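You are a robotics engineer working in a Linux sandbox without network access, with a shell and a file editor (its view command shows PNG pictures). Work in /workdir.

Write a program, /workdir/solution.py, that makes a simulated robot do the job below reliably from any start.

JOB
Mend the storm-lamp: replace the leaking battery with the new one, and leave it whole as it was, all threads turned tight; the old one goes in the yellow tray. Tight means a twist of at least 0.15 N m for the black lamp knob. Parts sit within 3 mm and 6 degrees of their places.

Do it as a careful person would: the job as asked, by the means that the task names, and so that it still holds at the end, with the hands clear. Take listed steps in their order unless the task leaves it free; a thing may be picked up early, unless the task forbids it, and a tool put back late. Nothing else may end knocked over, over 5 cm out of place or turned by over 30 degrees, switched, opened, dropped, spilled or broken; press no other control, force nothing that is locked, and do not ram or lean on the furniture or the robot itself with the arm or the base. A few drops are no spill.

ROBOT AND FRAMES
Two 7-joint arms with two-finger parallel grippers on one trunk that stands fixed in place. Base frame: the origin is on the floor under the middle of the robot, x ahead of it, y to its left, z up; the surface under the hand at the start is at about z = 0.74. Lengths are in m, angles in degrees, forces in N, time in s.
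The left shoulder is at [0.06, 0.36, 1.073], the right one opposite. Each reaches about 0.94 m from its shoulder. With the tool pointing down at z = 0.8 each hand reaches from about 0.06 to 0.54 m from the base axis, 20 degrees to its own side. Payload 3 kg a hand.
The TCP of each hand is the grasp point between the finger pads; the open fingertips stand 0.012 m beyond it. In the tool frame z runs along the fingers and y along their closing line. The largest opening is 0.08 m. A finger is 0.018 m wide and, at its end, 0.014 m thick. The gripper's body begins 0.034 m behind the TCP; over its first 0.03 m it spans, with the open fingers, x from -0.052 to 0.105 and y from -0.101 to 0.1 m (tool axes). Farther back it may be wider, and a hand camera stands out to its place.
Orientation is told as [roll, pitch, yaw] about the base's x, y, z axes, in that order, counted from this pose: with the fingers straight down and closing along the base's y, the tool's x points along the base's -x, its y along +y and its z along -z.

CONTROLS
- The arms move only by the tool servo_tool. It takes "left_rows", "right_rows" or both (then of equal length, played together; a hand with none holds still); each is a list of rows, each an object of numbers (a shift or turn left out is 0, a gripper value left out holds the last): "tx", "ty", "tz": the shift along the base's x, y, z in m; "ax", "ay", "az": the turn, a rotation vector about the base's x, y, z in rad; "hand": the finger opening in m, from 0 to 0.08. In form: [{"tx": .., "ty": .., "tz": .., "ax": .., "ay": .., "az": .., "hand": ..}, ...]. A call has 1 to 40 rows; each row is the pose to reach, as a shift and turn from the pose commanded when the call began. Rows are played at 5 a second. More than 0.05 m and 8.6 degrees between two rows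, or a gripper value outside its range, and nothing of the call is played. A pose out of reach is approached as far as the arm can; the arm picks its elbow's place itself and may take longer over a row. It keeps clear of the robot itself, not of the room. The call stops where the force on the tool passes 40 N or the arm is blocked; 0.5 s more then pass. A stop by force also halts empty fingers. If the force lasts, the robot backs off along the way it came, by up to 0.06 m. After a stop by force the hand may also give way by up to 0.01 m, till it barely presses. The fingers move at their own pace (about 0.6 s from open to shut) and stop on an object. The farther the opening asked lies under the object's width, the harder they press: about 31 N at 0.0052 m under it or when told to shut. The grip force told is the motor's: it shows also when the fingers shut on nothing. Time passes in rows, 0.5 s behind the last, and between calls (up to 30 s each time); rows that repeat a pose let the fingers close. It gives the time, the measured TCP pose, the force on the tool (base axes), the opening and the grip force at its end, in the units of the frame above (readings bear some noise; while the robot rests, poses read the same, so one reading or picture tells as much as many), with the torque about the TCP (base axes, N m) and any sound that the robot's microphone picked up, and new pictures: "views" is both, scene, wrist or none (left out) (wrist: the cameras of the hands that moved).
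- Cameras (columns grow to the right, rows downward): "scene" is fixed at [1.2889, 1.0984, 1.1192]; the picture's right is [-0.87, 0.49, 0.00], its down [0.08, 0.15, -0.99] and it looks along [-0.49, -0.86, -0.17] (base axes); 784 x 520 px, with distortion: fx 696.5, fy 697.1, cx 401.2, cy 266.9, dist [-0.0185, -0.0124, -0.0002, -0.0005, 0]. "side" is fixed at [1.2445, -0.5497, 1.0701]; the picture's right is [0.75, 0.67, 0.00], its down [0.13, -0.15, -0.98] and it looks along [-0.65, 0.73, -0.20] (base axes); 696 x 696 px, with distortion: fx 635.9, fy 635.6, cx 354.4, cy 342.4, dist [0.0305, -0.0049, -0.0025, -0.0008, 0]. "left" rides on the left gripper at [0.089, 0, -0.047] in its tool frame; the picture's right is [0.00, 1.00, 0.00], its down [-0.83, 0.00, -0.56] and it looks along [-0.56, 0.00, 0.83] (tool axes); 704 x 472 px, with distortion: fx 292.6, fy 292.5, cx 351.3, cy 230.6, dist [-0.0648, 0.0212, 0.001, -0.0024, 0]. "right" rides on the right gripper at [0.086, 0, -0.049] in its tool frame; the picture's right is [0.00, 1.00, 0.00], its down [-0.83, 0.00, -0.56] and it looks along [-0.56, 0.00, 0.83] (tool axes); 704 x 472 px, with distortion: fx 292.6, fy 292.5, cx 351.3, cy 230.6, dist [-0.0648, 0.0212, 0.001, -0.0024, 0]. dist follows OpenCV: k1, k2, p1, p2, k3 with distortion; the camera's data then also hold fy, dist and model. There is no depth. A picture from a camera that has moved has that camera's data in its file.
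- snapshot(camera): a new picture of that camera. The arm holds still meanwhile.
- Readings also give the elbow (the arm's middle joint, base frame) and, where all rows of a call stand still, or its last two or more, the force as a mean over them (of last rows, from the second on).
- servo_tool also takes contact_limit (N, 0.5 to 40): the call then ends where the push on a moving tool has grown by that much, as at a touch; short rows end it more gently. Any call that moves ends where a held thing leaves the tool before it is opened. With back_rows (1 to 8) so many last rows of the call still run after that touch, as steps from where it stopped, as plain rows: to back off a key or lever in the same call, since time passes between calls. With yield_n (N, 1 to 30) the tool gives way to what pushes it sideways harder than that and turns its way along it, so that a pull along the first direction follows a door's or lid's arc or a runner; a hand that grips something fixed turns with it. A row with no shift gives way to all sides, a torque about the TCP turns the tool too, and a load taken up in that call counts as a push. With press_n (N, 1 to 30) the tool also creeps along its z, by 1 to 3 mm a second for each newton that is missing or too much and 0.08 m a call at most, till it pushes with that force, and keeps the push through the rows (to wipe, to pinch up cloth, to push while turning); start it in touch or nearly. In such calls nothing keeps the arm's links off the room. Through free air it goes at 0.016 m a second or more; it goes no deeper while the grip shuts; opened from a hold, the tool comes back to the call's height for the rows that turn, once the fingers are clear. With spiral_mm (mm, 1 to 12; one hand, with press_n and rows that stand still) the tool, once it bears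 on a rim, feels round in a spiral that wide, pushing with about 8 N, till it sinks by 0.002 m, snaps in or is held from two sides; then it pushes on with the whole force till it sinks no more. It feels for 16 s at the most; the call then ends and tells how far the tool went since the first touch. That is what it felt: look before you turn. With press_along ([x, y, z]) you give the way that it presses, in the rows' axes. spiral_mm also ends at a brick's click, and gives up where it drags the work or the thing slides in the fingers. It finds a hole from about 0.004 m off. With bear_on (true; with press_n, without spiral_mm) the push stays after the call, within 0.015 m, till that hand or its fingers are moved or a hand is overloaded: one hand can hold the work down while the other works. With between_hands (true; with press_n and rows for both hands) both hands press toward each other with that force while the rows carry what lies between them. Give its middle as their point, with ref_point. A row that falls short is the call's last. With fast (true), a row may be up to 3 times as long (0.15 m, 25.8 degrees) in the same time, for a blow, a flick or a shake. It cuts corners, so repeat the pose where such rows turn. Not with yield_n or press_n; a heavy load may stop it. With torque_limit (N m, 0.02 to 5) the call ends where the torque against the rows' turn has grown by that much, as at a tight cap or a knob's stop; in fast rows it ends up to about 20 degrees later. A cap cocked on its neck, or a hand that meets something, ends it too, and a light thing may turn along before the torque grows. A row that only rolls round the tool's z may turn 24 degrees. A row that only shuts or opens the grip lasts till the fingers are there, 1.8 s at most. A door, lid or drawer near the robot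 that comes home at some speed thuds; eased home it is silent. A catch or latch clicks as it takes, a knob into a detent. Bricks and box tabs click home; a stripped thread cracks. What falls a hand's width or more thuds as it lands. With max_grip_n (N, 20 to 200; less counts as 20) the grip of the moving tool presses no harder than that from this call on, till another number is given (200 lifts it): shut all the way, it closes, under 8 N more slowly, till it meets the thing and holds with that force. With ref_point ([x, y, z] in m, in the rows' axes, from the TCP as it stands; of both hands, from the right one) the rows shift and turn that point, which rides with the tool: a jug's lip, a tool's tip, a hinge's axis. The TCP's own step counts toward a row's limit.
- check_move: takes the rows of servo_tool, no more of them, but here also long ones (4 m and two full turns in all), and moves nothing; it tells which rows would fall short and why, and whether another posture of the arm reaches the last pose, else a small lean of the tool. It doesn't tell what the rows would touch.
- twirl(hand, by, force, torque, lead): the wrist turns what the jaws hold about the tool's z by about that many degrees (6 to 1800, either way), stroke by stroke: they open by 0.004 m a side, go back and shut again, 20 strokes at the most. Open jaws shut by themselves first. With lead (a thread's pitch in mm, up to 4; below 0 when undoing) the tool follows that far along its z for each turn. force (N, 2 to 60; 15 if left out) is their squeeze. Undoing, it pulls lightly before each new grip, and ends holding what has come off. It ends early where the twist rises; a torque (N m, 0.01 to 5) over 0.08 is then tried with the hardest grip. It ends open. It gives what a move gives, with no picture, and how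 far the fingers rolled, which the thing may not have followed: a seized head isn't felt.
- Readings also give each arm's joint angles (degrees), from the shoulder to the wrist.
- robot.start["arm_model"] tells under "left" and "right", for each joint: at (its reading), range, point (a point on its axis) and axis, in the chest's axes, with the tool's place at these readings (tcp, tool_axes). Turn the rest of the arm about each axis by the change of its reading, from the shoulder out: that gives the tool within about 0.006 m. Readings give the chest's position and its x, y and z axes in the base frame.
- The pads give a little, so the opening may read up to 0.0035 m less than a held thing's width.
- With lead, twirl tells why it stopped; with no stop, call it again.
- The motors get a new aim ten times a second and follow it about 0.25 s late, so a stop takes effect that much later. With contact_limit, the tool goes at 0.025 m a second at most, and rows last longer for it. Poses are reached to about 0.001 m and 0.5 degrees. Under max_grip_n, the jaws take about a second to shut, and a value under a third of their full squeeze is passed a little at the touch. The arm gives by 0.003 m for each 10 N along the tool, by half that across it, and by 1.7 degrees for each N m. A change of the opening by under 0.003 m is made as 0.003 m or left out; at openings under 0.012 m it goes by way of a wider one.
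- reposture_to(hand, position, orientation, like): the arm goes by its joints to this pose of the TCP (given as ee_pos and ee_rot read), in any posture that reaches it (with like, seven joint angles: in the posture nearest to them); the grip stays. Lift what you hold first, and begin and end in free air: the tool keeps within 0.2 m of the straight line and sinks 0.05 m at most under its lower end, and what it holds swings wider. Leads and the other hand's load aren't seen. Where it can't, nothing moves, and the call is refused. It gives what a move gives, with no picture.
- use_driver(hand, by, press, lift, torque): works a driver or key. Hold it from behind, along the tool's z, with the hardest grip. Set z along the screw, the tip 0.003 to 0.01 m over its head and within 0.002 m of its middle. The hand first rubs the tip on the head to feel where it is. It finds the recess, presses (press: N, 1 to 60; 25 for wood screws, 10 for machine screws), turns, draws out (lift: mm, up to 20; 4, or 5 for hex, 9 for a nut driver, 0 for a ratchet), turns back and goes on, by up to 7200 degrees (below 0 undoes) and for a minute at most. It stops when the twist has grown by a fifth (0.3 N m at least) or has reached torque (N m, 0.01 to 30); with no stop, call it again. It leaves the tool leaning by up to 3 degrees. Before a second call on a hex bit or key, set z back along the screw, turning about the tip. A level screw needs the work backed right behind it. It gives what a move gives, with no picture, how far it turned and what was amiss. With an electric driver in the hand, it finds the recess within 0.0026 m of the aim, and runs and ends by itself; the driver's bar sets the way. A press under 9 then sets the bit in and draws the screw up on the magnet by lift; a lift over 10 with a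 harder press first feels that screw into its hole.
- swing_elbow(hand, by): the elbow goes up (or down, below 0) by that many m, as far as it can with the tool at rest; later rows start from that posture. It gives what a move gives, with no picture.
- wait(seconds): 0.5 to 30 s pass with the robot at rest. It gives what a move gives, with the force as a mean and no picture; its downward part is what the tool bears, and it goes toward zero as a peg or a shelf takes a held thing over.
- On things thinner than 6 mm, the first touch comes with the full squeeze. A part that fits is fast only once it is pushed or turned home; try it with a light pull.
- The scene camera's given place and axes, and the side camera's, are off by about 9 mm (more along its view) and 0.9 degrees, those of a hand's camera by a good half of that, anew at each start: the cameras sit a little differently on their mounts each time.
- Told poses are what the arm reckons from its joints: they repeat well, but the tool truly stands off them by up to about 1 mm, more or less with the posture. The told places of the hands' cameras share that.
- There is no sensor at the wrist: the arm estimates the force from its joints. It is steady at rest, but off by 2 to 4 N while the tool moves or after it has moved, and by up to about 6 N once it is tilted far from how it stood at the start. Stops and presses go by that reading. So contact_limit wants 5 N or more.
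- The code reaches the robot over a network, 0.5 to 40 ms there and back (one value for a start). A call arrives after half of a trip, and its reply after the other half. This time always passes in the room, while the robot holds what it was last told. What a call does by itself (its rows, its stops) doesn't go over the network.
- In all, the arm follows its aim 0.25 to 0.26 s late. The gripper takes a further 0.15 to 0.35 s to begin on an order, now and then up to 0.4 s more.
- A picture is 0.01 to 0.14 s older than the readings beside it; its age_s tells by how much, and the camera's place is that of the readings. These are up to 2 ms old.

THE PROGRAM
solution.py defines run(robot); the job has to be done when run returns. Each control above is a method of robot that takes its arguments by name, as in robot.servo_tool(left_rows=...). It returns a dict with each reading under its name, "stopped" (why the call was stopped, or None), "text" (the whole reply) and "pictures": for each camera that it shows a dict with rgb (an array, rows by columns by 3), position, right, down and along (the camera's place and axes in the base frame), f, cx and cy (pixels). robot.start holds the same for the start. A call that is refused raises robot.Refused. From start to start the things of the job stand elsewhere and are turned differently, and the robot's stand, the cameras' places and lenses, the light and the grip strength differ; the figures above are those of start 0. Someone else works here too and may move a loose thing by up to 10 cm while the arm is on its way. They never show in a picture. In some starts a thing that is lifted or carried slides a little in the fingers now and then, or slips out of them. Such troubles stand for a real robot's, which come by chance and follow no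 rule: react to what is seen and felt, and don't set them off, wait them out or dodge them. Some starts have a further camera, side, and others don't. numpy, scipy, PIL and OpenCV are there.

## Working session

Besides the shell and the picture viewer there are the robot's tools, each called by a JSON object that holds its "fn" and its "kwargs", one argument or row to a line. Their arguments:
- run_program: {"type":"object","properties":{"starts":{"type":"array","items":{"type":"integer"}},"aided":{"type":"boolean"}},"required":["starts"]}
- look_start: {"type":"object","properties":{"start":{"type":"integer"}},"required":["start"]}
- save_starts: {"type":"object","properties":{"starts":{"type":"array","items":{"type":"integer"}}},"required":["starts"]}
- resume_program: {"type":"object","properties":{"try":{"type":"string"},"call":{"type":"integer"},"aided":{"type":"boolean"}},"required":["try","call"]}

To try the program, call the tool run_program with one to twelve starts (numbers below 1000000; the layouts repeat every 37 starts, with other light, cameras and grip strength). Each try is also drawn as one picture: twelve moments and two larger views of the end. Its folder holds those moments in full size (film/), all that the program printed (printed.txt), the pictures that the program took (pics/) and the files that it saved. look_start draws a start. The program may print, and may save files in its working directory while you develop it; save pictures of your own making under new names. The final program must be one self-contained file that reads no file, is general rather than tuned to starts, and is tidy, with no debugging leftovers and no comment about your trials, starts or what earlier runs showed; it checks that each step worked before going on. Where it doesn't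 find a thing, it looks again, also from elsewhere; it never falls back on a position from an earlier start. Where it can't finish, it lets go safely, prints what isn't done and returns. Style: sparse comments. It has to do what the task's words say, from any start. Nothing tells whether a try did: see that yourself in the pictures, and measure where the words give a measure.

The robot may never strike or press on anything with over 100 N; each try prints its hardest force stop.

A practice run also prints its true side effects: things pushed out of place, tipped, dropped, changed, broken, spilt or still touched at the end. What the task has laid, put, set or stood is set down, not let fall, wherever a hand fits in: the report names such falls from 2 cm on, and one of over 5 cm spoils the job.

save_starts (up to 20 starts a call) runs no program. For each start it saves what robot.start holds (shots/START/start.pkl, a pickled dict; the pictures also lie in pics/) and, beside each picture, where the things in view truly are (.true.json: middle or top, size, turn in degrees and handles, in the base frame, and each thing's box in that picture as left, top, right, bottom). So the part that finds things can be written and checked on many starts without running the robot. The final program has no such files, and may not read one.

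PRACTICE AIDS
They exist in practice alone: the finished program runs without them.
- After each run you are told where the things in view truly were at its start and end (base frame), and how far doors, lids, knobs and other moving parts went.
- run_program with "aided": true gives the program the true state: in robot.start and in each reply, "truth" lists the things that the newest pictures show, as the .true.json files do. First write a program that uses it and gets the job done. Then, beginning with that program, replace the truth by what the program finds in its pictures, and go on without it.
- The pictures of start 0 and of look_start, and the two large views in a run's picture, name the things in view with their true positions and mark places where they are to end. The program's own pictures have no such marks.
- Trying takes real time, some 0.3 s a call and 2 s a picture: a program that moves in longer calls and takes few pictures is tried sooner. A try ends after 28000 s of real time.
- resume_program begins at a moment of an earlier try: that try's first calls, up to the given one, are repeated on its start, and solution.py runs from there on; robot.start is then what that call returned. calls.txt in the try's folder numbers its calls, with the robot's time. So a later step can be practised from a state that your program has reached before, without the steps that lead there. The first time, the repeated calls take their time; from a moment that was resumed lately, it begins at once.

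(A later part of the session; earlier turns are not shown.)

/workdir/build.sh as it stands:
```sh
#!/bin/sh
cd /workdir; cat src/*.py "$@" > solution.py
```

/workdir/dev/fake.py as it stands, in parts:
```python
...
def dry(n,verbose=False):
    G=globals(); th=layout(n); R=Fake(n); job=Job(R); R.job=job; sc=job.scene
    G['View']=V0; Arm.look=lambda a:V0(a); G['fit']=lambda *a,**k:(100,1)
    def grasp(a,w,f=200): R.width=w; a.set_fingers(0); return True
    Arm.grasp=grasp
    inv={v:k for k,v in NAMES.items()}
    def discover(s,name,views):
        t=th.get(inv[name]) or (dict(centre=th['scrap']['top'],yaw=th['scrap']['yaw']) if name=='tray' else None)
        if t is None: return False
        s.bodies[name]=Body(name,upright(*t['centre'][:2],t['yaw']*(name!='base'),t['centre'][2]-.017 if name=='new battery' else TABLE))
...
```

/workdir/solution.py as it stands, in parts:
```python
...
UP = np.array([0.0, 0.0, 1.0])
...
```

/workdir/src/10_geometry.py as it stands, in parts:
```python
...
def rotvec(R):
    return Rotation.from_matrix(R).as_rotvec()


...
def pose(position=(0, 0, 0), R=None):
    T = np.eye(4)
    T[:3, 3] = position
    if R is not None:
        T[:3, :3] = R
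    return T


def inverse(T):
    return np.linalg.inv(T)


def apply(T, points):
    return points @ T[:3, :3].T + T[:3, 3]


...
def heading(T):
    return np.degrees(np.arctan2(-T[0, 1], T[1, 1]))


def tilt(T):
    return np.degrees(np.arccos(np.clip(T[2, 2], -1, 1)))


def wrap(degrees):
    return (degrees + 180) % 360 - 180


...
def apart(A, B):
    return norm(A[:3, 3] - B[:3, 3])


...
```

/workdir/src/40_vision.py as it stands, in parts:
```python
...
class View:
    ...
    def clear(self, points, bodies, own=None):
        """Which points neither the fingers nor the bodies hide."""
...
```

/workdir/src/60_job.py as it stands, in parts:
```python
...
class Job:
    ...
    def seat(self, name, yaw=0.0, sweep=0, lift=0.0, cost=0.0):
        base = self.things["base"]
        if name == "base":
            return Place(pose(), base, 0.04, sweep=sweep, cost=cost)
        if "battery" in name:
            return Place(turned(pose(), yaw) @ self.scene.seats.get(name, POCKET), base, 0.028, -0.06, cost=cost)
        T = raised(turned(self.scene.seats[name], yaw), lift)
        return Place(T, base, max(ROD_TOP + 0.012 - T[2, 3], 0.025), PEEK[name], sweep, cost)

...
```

```bash
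cd /workdir/dev; sed -i 's/G=globals()/G=vars(sys.modules["vlib"])/' fake.py; export OMP_NUM_THREADS=1 OPENBLAS_NUM_THREADS=1; python fake.py 7 & python fake.py 0; wait; wc -l ../src/*
```

```text
7 ok 294 calls 8 s [1, 1, 0, 1, 0, 0, 0, 2, 1, 0, 0, 1, 1] [] 
      kno270:0.35 kno270:0.35 hoo:0.01>0.01 glo:0.08>0.03 hou:0.18>0.02 old:0.17>0.12 old*:0.05>0.47 new:0.16>0.01 new:0.12>0.12 hou:0.03>0.2 glo:0.04>0.08 hoo:0.02>0.01 kno:0.03>0.06
0 ok 333 calls 9 s [1, 1, 0, 1, 0, 1, 0, 1, 1, 0, 0, 1, 1] [] 
      kno270:0.36 kno270:0.36 hoo:0.03>0.0 glo:0.09>0.02 hou:0.19>0.03 bas40:0.21 old:0.1>0.35 old*:0.13>0.46 new:0.45>0.13 new:0.35>0.1 bas-40:0.21 hou:0.03>0.2 glo:0.03>0.09 hoo:0.02>0.05 kno:0.07>0.07
  125 ../src/10_geometry.py
  164 ../src/20_model.py
  309 ../src/30_arm.py
  247 ../src/40_vision.py
  169 ../src/50_scene.py
  388 ../src/60_job.py
 1402 total
```

```bash
cd /workdir/dev; sed -i 's/T\[2, 3\], 0.025), PEEK/T[2, 3], 0.04), PEEK/' ../src/60_job.py; export OMP_NUM_THREADS=1 OPENBLAS_NUM_THREADS=1; python fake.py $(seq 0 18) > fa.txt 2>&1 & python fake.py $(seq 19 36) > fb.txt 2>&1; wait; cat fa.txt fb.txt | sed 's/kno270:[0-9.]* //'
```

```text
0 ok 333 calls 9 s [1, 1, 0, 1, 0, 1, 0, 1, 1, 0, 0, 1, 1] [] 
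      kno270:0.14 hoo:0.03>0.0 glo:0.09>0.02 hou:0.19>0.03 bas40:0.21 old:0.1>0.35 old*:0.13>0.46 new:0.45>0.13 new:0.35>0.1 bas-40:0.21 hou:0.03>0.2 glo:0.03>0.09 hoo:0.02>0.05 kno:0.07>0.07
1 ok 332 calls 12 s [2, 1, 0, 1, 0, 1, 0, 3, 3, 1, 0, 1, 1] [] 
      kno270:0.14 hoo:0.03>0.01 glo:0.09>0.01 hou:0.19>0.02 bas-80:0.21 old:0.17>0.59 old*:0.24>0.44 new:0.05>0.28 new:0.59>0.17 bas80:0.21 hou:0.03>0.23 glo:0.03>0.09 hoo:0.02>0.05 kno:0.03>0.08
2 ok 329 calls 13 s [2, 1, 0, 0, 0, 0, 0, 2, 2, 1, 1, 1, 3] [('reach', -2, 'feel_way'), ('reach', 2, 'feel_way')] 
      kno270:0.45 hoo:0.06>0.04 glo:0.12>0.07 hou:0.22>0.01 bas120:0.44 old:0.24>0.13 old*:0.1>0.55 new:0.1>0.28 new:0.13>0.24 bas-120:0.44 hou:0.03>0.33 glo:0.04>0.15 hoo:0.02>0.31 kno:0.05>0.39
3 ok 306 calls 9 s [1, 1, 0, 1, 0, 0, 0, 2, 2, 0, 0, 1, 1] [] 
      kno270:0.16 hoo:0.06>0.1 glo:0.1>0.14 hou:0.2>0.21 old:0.25>0.14 old*:0.07>0.64 new:0.29>0.28 new:0.14>0.25 hou:0.21>0.2 glo:0.13>0.1 hoo:0.02>0.06 kno:0.08>0.1
4 ok 309 calls 8 s [1, 1, 0, 1, 0, 0, 0, 2, 1, 0, 0, 1, 1] [] 
      kno270:0.13 hoo:0.01>0.08 glo:0.08>0.02 hou:0.18>0.15 old:0.21>0.21 old*:0.13>0.47 new:0.05>0.13 new:0.21>0.21 hou:0.11>0.18 glo:0.03>0.08 hoo:0.02>0.01 kno:0.03>0.12
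5 FAIL putting the new battery in: the left arm finds no clear way to [0.77 0.18 0.82] 230 calls 8 s [1, 1, 0, 1, 0, 1, 1, 1] [] 
      kno270:0.17 hoo:0.06>0.19 glo:0.1>0.05 hou:0.2>0.14 bas140:0.24 old:0.29>0.12 old*:0.09>0.66 new:0.58>0.15 new:0.12>0.29
6 ok 356 calls 13 s [2, 1, 0, 1, 0, 1, 1, 2, 3, 1, 0, 1, 1] [] 
      kno270:0.14 hoo:0.03>0.04 glo:0.09>0.03 hou:0.19>0.02 bas-30:0.21 old:0.19>0.13 old*:0.11>0.52 new:0.29>0.2 new*:0.5>0.11 new:0.13>0.19 bas30:0.21 hou:0.03>0.21 glo:0.03>0.14 hoo:0.04>0.03 kno:0.1>0.07
7 ok 291 calls 8 s [1, 1, 0, 1, 0, 0, 0, 2, 1, 1, 0, 1, 1] [] 
      kno270:0.13 hoo:0.01>0.01 glo:0.08>0.03 hou:0.18>0.02 old:0.17>0.12 old*:0.05>0.47 new:0.16>0.01 new:0.12>0.12 hou:0.03>0.2 glo:0.04>0.08 hoo:0.02>0.01 kno:0.03>0.05
8 ok 295 calls 11 s [2, 1, 0, 1, 0, 0, 0, 2, 2, 0, 0, 1, 0] [] 
      kno270:0.13 hoo:0.01>0.01 glo:0.08>0.02 hou:0.18>0.15 old:0.12>0.17 old*:0.36>0.54 new:0.31>0.11 new:0.17>0.12 hou:0.16>0.18 glo:0.04>0.08 hoo:0.02>0.01 kno:0.03>0.03
9 ok 312 calls 11 s [1, 1, 0, 1, 0, 0, 0, 2, 3, 0, 0, 1, 1] [] 
      kno270:0.13 hoo:0.02>0.03 glo:0.08>0.03 hou:0.18>0.08 old:0.15>0.17 old*:0.13>0.55 new:0.26>0.17 new:0.17>0.15 hou:0.09>0.18 glo:0.03>0.09 hoo:0.02>0.02 kno:0.05>0.12
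10 FAIL finding the things: the leaflet is not to be seen 26 calls 0 s [] [] 
      
11 ok 333 calls 16 s [3, 1, 0, 1, 0, 2, 1, 3, 3, 0, 0, 1, 1] [] 
      kno270:0.19 hoo:0.09>0.07 glo:0.1>0.04 hou:0.21>1.39+ bas-180:0.27 old:0.17>0.14 old*:0.07>0.56 new:0.3>0.17 new:0.14>0.17 bas-180:0.27 hou:1.39>0.21 glo:0.04>0.11 hoo:0.02>0.09 kno:0.1>0.11
12 ok 335 calls 11 s [1, 1, 0, 0, 0, 1, 0, 2, 2, 0, 0, 1, 1] [] 
      kno270:0.29 hoo:0.16>0.01 glo:0.11>0.02 hou:0.22>0.05 bas60:0.35 old:0.15>0.06 old*:0.08>0.52 new:0.38>0.08 new:0.06>0.15 bas-60:0.35 hou:0.05>0.23 glo:0.03>0.11 hoo:0.02>0.16 kno:0.11>0.19
13 FAIL putting the globe back: the left arm finds no clear way to [0.63 0.1  1.  ] 273 calls 14 s [2, 1, 0, 1, 0, 1, 0, 3, 3, 1] [] 
      kno270:0.13 hoo:0.01>0.0 glo:0.08>0.05 hou:0.18>0.01 bas-30:0.21 old:0.1>0.55 old*:0.07>0.45 new:0.26>0.38 new:0.55>0.1 bas30:0.21 hou:0.03>0.2 glo:0.04>0.09
14 ok 324 calls 11 s [2, 1, 0, 1, 0, 1, 1, 2, 2, 0, 0, 1, 1] [] 
      kno270:0.21 hoo:0.1>0.13 glo:0.11>0.09 hou:0.21>0.08 bas150:0.28 old:0.12>0.28 old*:0.05>0.55 new:0.33>0.33 new:0.32>0.12 bas-150:0.28 hou:0.06>0.21 glo:0.08>0.12 hoo:0.12>0.11 kno:0.12>0.15
15 FAIL finding the things: the leaflet is not to be seen 27 calls 0 s [] [] 
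      
16 ok 333 calls 12 s [1, 1, 0, 1, 0, 1, 1, 2, 2, 1, 0, 1, 1] [] 
      kno270:0.19 hoo:0.08>0.05 glo:0.1>0.08 hou:0.21>0.03 bas50:0.27 old:0.2>0.06 old*:0.08>0.45 new:0.24>0.21 new:0.06>0.2 bas-50:0.27 hou:0.03>0.21 glo:0.08>0.1 hoo:0.03>0.08 kno:0.09>0.15
17 ok 328 calls 18 s [3, 1, 0, 1, 0, 1, 1, 4, 4, 1, 0, 1, 1] [] 
      kno270:0.14 hoo:0.03>0.05 glo:0.09>0.02 hou:0.19>0.01 bas40:0.21 old:0.1>0.34 old*:0.06>0.49 new:0.65>0.31 new:0.34>0.1 bas-40:0.21 hou:0.03>0.22 glo:0.03>0.13 hoo:0.02>0.03 kno:0.03>0.17
18 ok 324 calls 10 s [1, 1, 0, 1, 0, 1, 1, 2, 2, 0, 0, 1, 1] [] 
      kno270:0.13 hoo:0.01>0.02 glo:0.08>0.01 hou:0.18>0.03 bas30:0.21 old:0.07>0.18 old*:0.04>0.44 new:0.5>0.03 new:0.18>0.07 bas-30:0.21 hou:0.03>0.19 glo:0.03>0.1 hoo:0.02>0.01 kno:0.03>0.06
19 ok 323 calls 14 s [2, 1, 0, 1, 0, 0, 1, 2, 3, 0, 1, 1, 2] [] 
      kno270:0.39 hoo:0.25>0.05 glo:0.11>0.08 hou:0.22>0.05 bas60:0.41 old:0.13>0.14 old*:0.12>0.57 new:0.66>0.1 new:0.51>0.13 bas-60:0.41 hou:0.04>0.22 glo:0.03>0.13 hoo:0.04>0.25 kno:0.09>0.31
20 ok 327 calls 10 s [1, 1, 0, 1, 0, 0, 1, 2, 2, 0, 0, 1, 1] [] 
      kno270:0.13 hoo:0.02>0.01 glo:0.08>0.02 hou:0.18>0.08 bas100:0.21 old:0.13>0.21 old*:0.14>0.51 new:0.31>0.13 new:0.45>0.13 bas-100:0.21 hou:0.07>0.18 glo:0.03>0.1 hoo:0.02>0.02 kno:0.05>0.16
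21 ok 329 calls 11 s [1, 1, 0, 1, 0, 1, 1, 2, 2, 1, 0, 1, 0] [] 
      kno270:0.13 hoo:0.01>0.01 glo:0.08>0.02 hou:0.18>0.11 bas-20:0.21 old:0.08>0.2 old*:0.1>0.53 new:0.57>0.16 new:0.2>0.08 bas20:0.21 hou:0.1>0.18 glo:0.03>0.08 hoo:0.02>0.01 kno:0.03>0.02
22 ok 326 calls 11 s [1, 1, 0, 1, 0, 0, 0, 2, 2, 1, 0, 1, 1] [] 
      kno270:0.13 hoo:0.01>0.0 glo:0.08>0.02 hou:0.18>0.01 bas50:0.21 old:0.08>0.28 old*:0.05>0.55 new:0.3>0.16 new:0.28>0.08 bas-50:0.21 hou:0.03>0.2 glo:0.04>0.09 hoo:0.02>0.01 kno:0.05>0.09
23 ok 297 calls 8 s [1, 1, 0, 1, 0, 0, 0, 2, 1, 0, 0, 1, 1] [] 
      kno270:0.13 hoo:0.01>0.01 glo:0.08>0.05 hou:0.18>0.01 old:0.26>0.09 old*:0.05>0.39 new:0.31>0.05 new:0.09>0.26 hou:0.03>0.18 glo:0.03>0.08 hoo:0.02>0.01 kno:0.04>0.09
24 FAIL finding the things: the leaflet is not to be seen 26 calls 0 s [] [] 
      
25 FAIL finding the things: the left arm can't move the knob where it has to go 12 calls 0 s [] [] 
      
26 ok 324 calls 13 s [2, 1, 0, 0, 0, 0, 0, 3, 3, 0, 0, 1, 1] [] 
      kno270:0.23 hoo:0.11>0.05 glo:0.11>0.18 hou:0.21>0.04 old:0.26>0.34 old*:0.19>0.51 new:0.53>0.74 new*:0.08>0.19 new:0.34>0.26 hou:0.03>0.23 glo:0.14>0.13 hoo:0.04>0.12 kno:0.07>0.14
27 ok 330 calls 14 s [2, 1, 0, 0, 0, 0, 1, 3, 3, 0, 0, 1, 0] [] 
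      kno270:0.21 hoo:0.1>0.04 glo:0.1>0.12 hou:0.21>0.04 bas20:0.28 old:0.17>0.17 old*:0.05>0.72 new:0.18>0.65 new:0.2>0.17 bas-20:0.28 hou:0.03>0.22 glo:0.03>0.21 hoo:0.04>0.11 kno:0.06>0.13
28 FAIL finding the things: the leaflet is not to be seen 26 calls 0 s [] [] 
      
29 ok 333 calls 9 s [1, 1, 0, 1, 0, 1, 1, 2, 1, 0, 0, 1, 1] [] 
      kno270:0.13 hoo:0.02>0.01 glo:0.08>0.02 hou:0.18>0.03 bas-50:0.21 old:0.09>0.22 old*:0.08>0.44 new:0.09>0.1 new:0.22>0.09 bas50:0.21 hou:0.03>0.18 glo:0.03>0.13 hoo:0.02>0.02 kno:0.03>0.05
30 FAIL finding the things: the leaflet is not to be seen 26 calls 0 s [] [] 
      
31 FAIL finding the things: the leaflet is not to be seen 26 calls 0 s [] [] 
      
32 FAIL finding the things: the leaflet is not to be seen 26 calls 0 s [] [] 
      
33 ok 310 calls 12 s [2, 1, 0, 1, 0, 1, 0, 2, 2, 0, 0, 1, 1] [] 
      kno270:0.13 hoo:0.02>0.01 glo:0.08>0.07 hou:0.18>0.12 old:0.24>0.1 old*:0.1>0.45 new:0.44>0.15 new:0.1>0.24 hou:0.13>0.18 glo:0.03>0.09 hoo:0.02>0.02 kno:0.14>0.08
34 ok 332 calls 11 s [1, 1, 0, 0, 0, 1, 1, 1, 2, 0, 0, 1, 1] [] 
      kno270:0.24 hoo:0.12>0.09 glo:0.11>0.09 hou:0.21>0.14+ bas100:0.31 old:0.22>0.15 old*:0.09>0.69 new:0.59>0.12 new:0.15>0.22 bas-100:0.31 hou:0.06>0.22 glo:0.11>0.11 hoo:0.08>0.15 kno:0.08>0.13
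35 FAIL finding the things: the leaflet is not to be seen 26 calls 0 s [] [] 
      
36 ok 310 calls 9 s [1, 1, 0, 1, 0, 1, 0, 2, 2, 1, 0, 1, 1] [] 
      kno270:0.14 hoo:0.02>0.01 glo:0.08>0.12 hou:0.18>0.0 old:0.12>0.31 old*:0.08>0.47 new:0.53>0.13 new:0.31>0.12 hou:0.03>0.18 glo:0.04>0.1 hoo:0.02>0.03 kno:0.07>0.15
```

```bash
cd /workdir && cat > dev/h_log.py <<'E'


# ======== dev harness
import pickle, sys, time, traceback
np.set_printoptions(precision=1, suppress=True, linewidth=200)
NAMES={'storm lamp base':'base','red lamp housing':'housing','frosted lamp globe':'globe','red lamp hood':'hood','black lamp knob':'knob','leaking battery':'old battery','new battery':'new battery','yellow tray':'tray','storm lamp leaflet':'leaflet','battery board':'board'}
LOG=dict(shots=[],truth={},t=0,n=0)
def say(*a): print(f"[{LOG['n']} {LOG['t']:.0f}s]",*a)
def callers(k=3):
    f=sys._getframe(2); out=[]
    while f and len(out)<k:
        if not f.f_code.co_name.startswith(('<','w_','call')): out.append(f.f_code.co_name)
        f=f.f_back
    return '<'.join(out)
class Spy:
    def __init__(s,r): s.r=r; s.Refused=r.Refused; s.start=r.start
    def __getattr__(s,name):
        def call(**k):
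            LOG['n']+=1
            try: r=getattr(s.r,name)(**k)
            except s.r.Refused as e: say('REFUSED',name,callers(4),e); raise
            LOG['t']=r.get('t',LOG['t'])
            if name=='snapshot': LOG['truth']={NAMES[t['name']]:t for t in r.get('truth') or [] if t['name'] in NAMES}; LOG['pic']=r['pictures'][k['camera']]
            else:
                ex=[x for x in r['text'].split('\n') if x.strip() and not x.startswith(('t:','left_','right_','chest')) and 'joints allow' not in x]
                side=k.get('hand') or ('left' if 'left_rows' in k else 'right')
                if r['stopped'] or ex or 'press_n' in k: say(name,callers(4),r['stopped'],ex,r[side+'_ee_pos'],r[side+'_ee_rot'],'F',r[side+'_force'],'Tz',r[side+'_wrist_torque'][2],'o',r[side+'_opening'])
            return r
        return call
def off(b):
    t=LOG['truth'].get(b.name)
    if not t: return f'{b.name} ?'
    return f"{b.name} {(apply(b.pose,t['size'][2]/2*UP)-t['centre'])*1000} yaw {wrap(heading(b.pose)-t['yaw']):.0f} tilt {tilt(b.pose):.1f}/{t['tilt']}"
def wrap_method(cls,name):
    def deco(f):
        old=getattr(cls,name); setattr(cls,name,lambda *a,**k:f(old,*a,**k))
    return deco
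@wrap_method(Arm,'look')
def w_look(old,a):
    v=old(a); p=dict(LOG['pic']); p['rgb']=cv2.imencode('.png',np.asarray(p['rgb']))[1]
    LOG['shots'].append(dict(pic=p,n=LOG['n'],tag=callers(3),side=a.side,T=a.pose,opening=a.opening,mount=a.mount,held=a.held and a.held.name,bodies={n:b.pose for n,b in a.world.bodies.items()},stack=list(a.world.stack),truth=LOG['truth']))
    return v
FITS=[]; _fit=fit
def fit(*a,**k):
    q=_fit(*a,**k); FITS.append((round(float(q[0])),round(float(q[1]),2))); return q
@wrap_method(Scene,'locate')
def w_locate(old,s,b,views,*a):
    FITS.clear(); T=b.pose; t0=time.process_time(); r=old(s,b,views,*a)
    say('#%d'%(len(LOG['shots'])-1),callers(2),'' if r else 'NOT FOUND',f'moved {apart(T,b.pose)*1000:.1f}',off(b),FITS[:4],max(FITS,default=0),f'{time.process_time()-t0:.1f}'); return r
@wrap_method(Scene,'check_hold')
def w_hold(old,s,a,v):
    FITS.clear(); H=a.in_hand; old(s,a,v); D=inverse(H)@a.in_hand
    say('#%d'%(len(LOG['shots'])-1),'hold',D[:3,3]*1000,np.degrees(rotvec(D[:3,:3])),off(a.held),FITS)
@wrap_method(Scene,'lamp_rise')
def w_rise(old,s,v,l):
    FITS.clear(); r=old(s,v,l); say('lamp_rise',r,round(l*1000,1),FITS,LOG['truth'].get('base')); return r
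@wrap_method(Scene,'find_pocket')
def w_pocket(old,s,v):
    FITS.clear(); r=old(s,v); say('pocket',r,FITS,r and off(s.bodies['old battery'])); return r
@wrap_method(Arm,'grasp')
def w_grasp(old,a,w,*r):
    ok=old(a,w,*r)
    if not ok or 'wind_back' not in callers(1): say('grasp',ok,a.opening,w)
    return ok
@wrap_method(Job,'lower')
def w_lower(old,j,a,p):
    old(j,a,p); say('lowered',a.held.name,(a.held.pose[:3,3]-p.pose[:3,3])*1000,'F',a.force,'at',p.pose[:2,3].round(3).tolist())
_run=run
def run(robot):
    t0=time.process_time()
    try: _run(Spy(robot))
    except Exception: traceback.print_exc(file=sys.stdout)
    say('end cpu',round(time.process_time()-t0)); pickle.dump(dict(shots=LOG['shots']),open('log.pkl','wb'))
E
./build.sh dev/h_log.py
```

```text
(no output)
```

{"fn": "run_program", "kwargs": {
  "starts": [7],
  "aided": true
}}

```text
start 7: the program ran to its end; ended at 138 s after 82 calls; force stops 0; side effects: sl knob is still touched; picture: runs/020_start7/film.png
truly, at the start (base frame, m): storm lamp base middle [0.691, -0.134, 0.831], turned -57.0 degrees; new battery middle [0.818, -0.343, 0.757], turned 2.0 degrees; red lamp housing middle [0.691, -0.134, 0.816], turned -57.0 degrees; frosted lamp globe middle [0.691, -0.134, 0.845], turned -57.0 degrees; red lamp hood middle [0.691, -0.134, 0.893], turned -57.0 degrees; black lamp knob middle [0.691, -0.134, 0.923], turned -57.0 degrees; scrap top [0.759, 0.115, 0.744], turned -100.0 degrees; battery board middle [0.761, -0.499, 0.744], turned -51.0 degrees
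truly, at the end (base frame, m): storm lamp base middle [0.68, -0.124, 0.831], turned 43.0 degrees; new battery middle [0.818, -0.343, 0.757], turned 2.0 degrees; red lamp housing middle [0.681, -0.124, 0.816], turned 43.0 degrees; frosted lamp globe middle [0.682, -0.125, 0.846], turned 44.0 degrees; red lamp hood middle [0.681, -0.124, 0.894], turned 44.0 degrees; black lamp knob middle [0.68, -0.124, 0.927], turned -32.0 degrees; scrap top [0.759, 0.115, 0.744], turned -100.0 degrees; yellow tray middle [0.759, 0.115, 0.751], turned -100.0 degrees; storm lamp leaflet middle [0.99, -0.221, 0.873], turned -78.0 degrees; battery board middle [0.761, -0.499, 0.744], turned -51.0 degrees
finding the things
[18 21s] #5 discover<survey  moved 705.0 base [-0.5 -8.1  2.2] yaw 57 tilt 0.0/0 [(558, 0.58), (57, 0.05), (78, 0.12)] (558, 0.58) 0.8
[18 21s] #5 discover<survey  moved 1017.4 leaflet ? [(293, 0.63)] (293, 0.63) 2.8
[29 41s] #8 take_stock<run  moved 7.8 leaflet [ 8.1 -4.2 -1.3] yaw 0 tilt 0.0/0 [(509, 0.74), (508, 0.74)] (509, 0.74) 1.5
[31 48s] #8 discover<survey  moved 768.0 tray [ 0.1  1.7 -0.5] yaw -180 tilt 0.0/0 [(257, 0.91), (153, 0.52), (135, 0.47)] (257, 0.91) 0.4
[31 48s] #8 discover<survey  moved 910.9 board [ 0.8 -0.3  0.9] yaw 180 tilt 0.0/0 [(349, 0.95), (135, 0.38), (200, 0.51)] (349, 0.95) 0.6
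[31 48s] #8 discover<survey  moved 888.2 new battery [ 1.2 -0.4  1.1] yaw 0 tilt 0.0/0 [(148, 0.87), (75, 0.46), (56, 0.34)] (148, 0.87) 0.9
unscrewing the knob
[35 58s] #9 track<seize  moved 0.9 knob [ 0.  -0.3  1.9] yaw 57 tilt 0.0/0 [(234, 0.88), (234, 0.88), (8, 0.03), (20, 0.08)] (234, 0.88) 0.2
[38 61s] #10 seize<unscrew  moved 1.2 knob [ 0.6 -0.2  3. ] yaw 57 tilt 0.0/0 [(273, 0.85), (273, 0.85), (11, 0.04), (19, 0.06)] (273, 0.85) 0.2
[40 64s] grasp True 0.0269 0.028
[41 68s] servo_tool servo<roll<unscrew<run None [] [0.6919, -0.1342, 0.9305] [-0.3, 0.0, 89.8] F [-5.6, -4.4, 19.8] Tz -0.13 o 0.0269
[42 72s] servo_tool servo<roll<unscrew<run None [] [0.6921, -0.1345, 0.9306] [0.2, 0.5, -135.1] F [-5.1, -4.7, 21.8] Tz -0.12 o 0.0269
[82 138s] grasp False 0.0238 0.028
Traceback (most recent call last):
  File "solution.py", line 1473, in run
    try: _run(Spy(robot))
         ~~~~^^^^^^^^^^^^
  File "solution.py", line 1400, in run
    step()
    ~~~~^^
  File "solution.py", line 1292, in unscrew
    self.wind_back(arm, grip, here.sweep, min(turns * PITCH, THREAD))
    ~~~~~~~~~~~~~~^^^^^^^^^^^^^^^^^^^^^^^^^^^^^^^^^^^^^^^^^^^^^^^^^^^
  File "solution.py", line 1282, in wind_back
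    raise Trouble("the knob is not between the fingers")
<run_path>.Trouble: the knob is not between the fingers
[82 138s] end cpu 12
```

View /workdir/runs/020_start7/film.png

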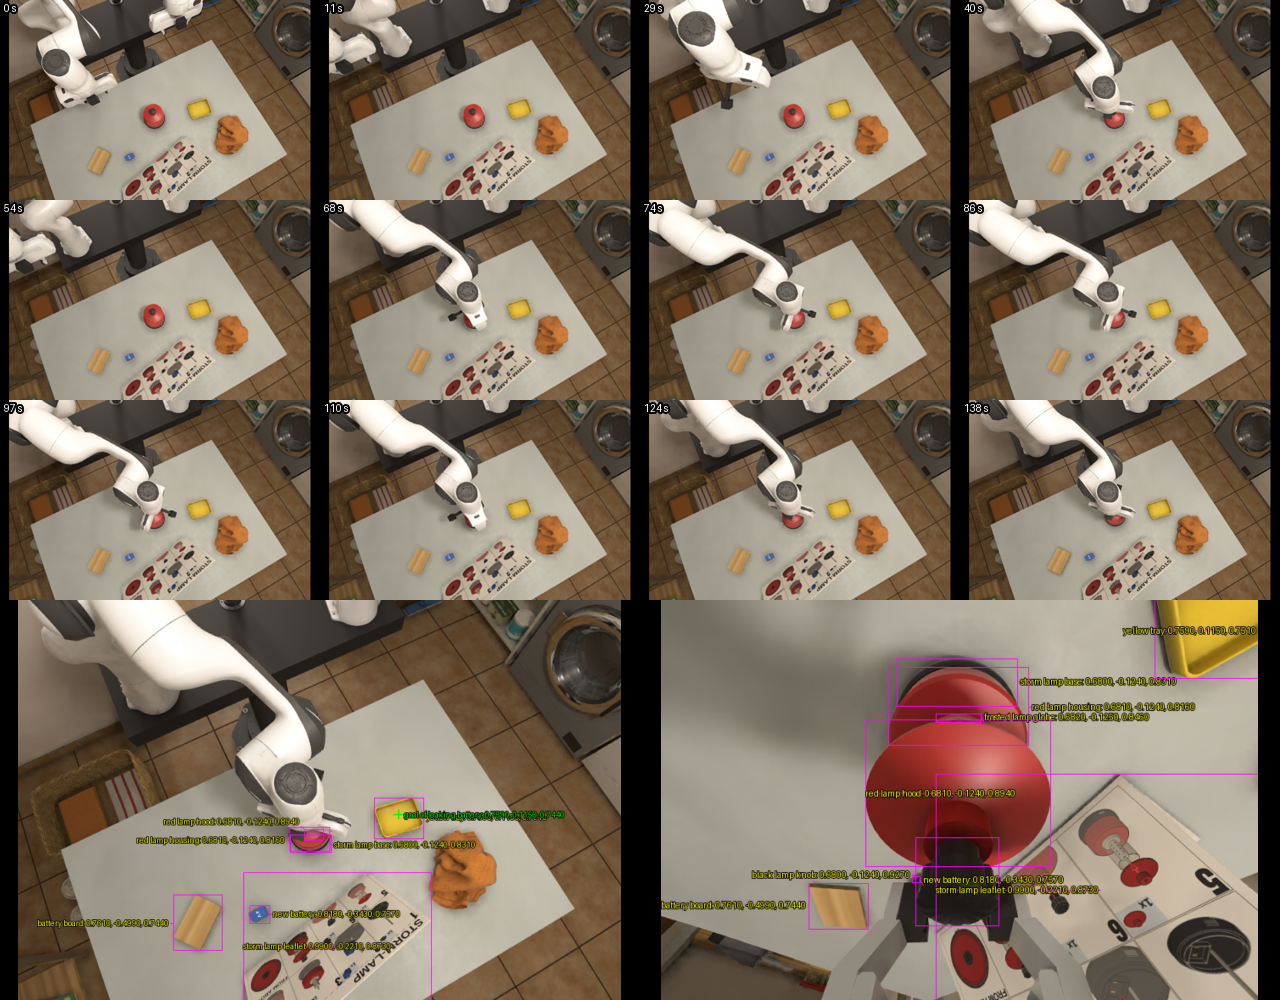

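```bash
cd /workdir; sed -n 36,90p runs/020_start7/calls.txt | cut -c1-220; ls runs/020_start7 runs/020_start7/pics | head -40; cat dev/e3.py
```

```text
36 58.8 s servo_tool
37 61.1 s servo_tool
38 61.2 s snapshot
39 62.4 s servo_tool
40 63.7 s servo_tool
41 67.6 s servo_tool
42 71.6 s servo_tool
43 74.2 s servo_tool
44 76.2 s servo_tool
45 78.1 s servo_tool
46 78.8 s servo_tool
47 80.7 s servo_tool
48 82.7 s servo_tool
49 84.6 s servo_tool
50 86.0 s servo_tool
51 87.9 s servo_tool
52 89.8 s servo_tool
53 90.6 s servo_tool
54 92.0 s servo_tool
55 93.9 s servo_tool
56 95.8 s servo_tool
57 97.0 s servo_tool
58 99.0 s servo_tool
59 100.9 s servo_tool
60 101.7 s servo_tool
61 103.0 s servo_tool
62 104.9 s servo_tool
63 106.9 s servo_tool
64 108.0 s servo_tool
65 110.0 s servo_tool
66 111.9 s servo_tool
67 112.7 s servo_tool
68 114.0 s servo_tool
69 116.0 s servo_tool
70 117.9 s servo_tool
71 120.1 s servo_tool
72 122.1 s servo_tool
73 124.0 s servo_tool
74 124.8 s servo_tool
75 126.1 s servo_tool
76 128.1 s servo_tool
77 130.0 s servo_tool
78 131.7 s servo_tool
79 133.6 s servo_tool
80 135.7 s servo_tool
81 136.4 s servo_tool
82 138.2 s servo_tool
runs/020_start7:
calls.txt
film
film.png
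log.pkl
pics
printed.txt
solution.py

runs/020_start7/pics:
000_left.json
000_left.png
000_right.json
000_right.png
000_scene.json
000_scene.png
000_side.json
000_side.png
006_left.json
006_left.png
008_left.json
008_left.png
012_left.json
012_left.png
015_right.json
015_right.png
018_right.json
018_right.png
021_right.json
021_right.png
025_right.json
025_right.png
030_right.json
030_right.png
035_right.json
035_right.png
043_right.json
043_right.png
047_right.json
047_right.png
def run(robot):
    a=Arm(robot,'right')
    a.last=robot.wait(seconds=0.5)
    L=np.array([0.691,-0.138])
    a.go([L[0],L[1],1.0],ori(-129)); a.go([L[0],L[1],1.0],ori(115)); a.go([L[0],L[1],1.0],ori(0)); r=a.snap('b0'); tr(r,'knob')
    def put(xy,z,w,name):
        a.go([xy[0],xy[1],a.p[2]],ori(0)); a.go([xy[0],xy[1],z+0.01],ori(0)); r=a.snap(name+'_low'); 
        a.go([xy[0],xy[1],z-0.004],ori(0),contact_limit=6,step=0.002,tag='touch')
        a.grip(w); r=a.snap(name+'_put'); tr(r,name)
        a.go([xy[0],xy[1],z+0.06],ori(0)); r=a.snap(name+'_above'); tr(r,name)
        a.go([xy[0],xy[1],1.0],ori(0))
    put([0.56,-0.05],0.758,0.06,'knob')
    a.go([L[0],L[1],1.0],ori(0)); a.snap('b1')
    a.go([L[0],L[1],0.94],ori(0)); a.snap('b2')
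    a.go([L[0]-0.06,L[1],0.90],ori(0,45),hand=0.08); a.snap('b3')
    a.go([L[0],L[1],0.96],ori(0),hand=0.06)
    a.go([L[0],L[1],0.907],ori(0)); a.snap('b4')
    a.grip(0.0,max_grip_n=30); r=a.snap('b5'); tr(r,'hood','base')
    a.go([L[0],L[1],1.0],ori(0),step=0.01); r=a.snap('b6'); tr(r,'hood','base','globe')
    put([0.56,-0.17],0.771,0.06,'hood')
    a.go([L[0],L[1],1.0],ori(0)); a.snap('b7')
    a.go([L[0],L[1],0.94],ori(0),hand=0.08); a.snap('b8')
    a.go([L[0]-0.06,L[1],0.90],ori(0,45),hand=0.08); a.snap('b9'); a.snap('s9','side')
```

```bash
cd /workdir && wc -l src/*.py dev/*.py && cat build.sh
```

```text
   125 src/10_geometry.py
   164 src/20_model.py
   309 src/30_arm.py
   247 src/40_vision.py
   169 src/50_scene.py
   388 src/60_job.py
    71 dev/ba.py
    12 dev/cams.py
     5 dev/cu.py
    15 dev/db.py
    14 dev/e1.py
    38 dev/e10.py
    22 dev/e11.py
    20 dev/e12.py
    18 dev/e13.py
    28 dev/e14.py
    11 dev/e2.py
    23 dev/e3.py
    15 dev/e4.py
    31 dev/e5.py
    24 dev/e6.py
    21 dev/e7.py
    19 dev/e8.py
    15 dev/e9.py
    20 dev/f1.py
    66 dev/fake.py
    73 dev/h_log.py
    31 dev/h_survey.py
    11 dev/k1.py
    34 dev/k2.py
    19 dev/k3.py
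    19 dev/k4.py
    56 dev/kin.py
    15 dev/leaf.py
    11 dev/lf2.py
    13 dev/mont.py
    11 dev/pm.py
     9 dev/sm.py
    16 dev/summ.py
    11 dev/tx.py
    14 dev/v1.py
    17 dev/v2.py
    25 dev/v3.py
    44 dev/vlib.py
    46 dev/xlib.py
  2365 total
#!/bin/sh
cd /workdir; cat src/*.py "$@" > solution.py
```

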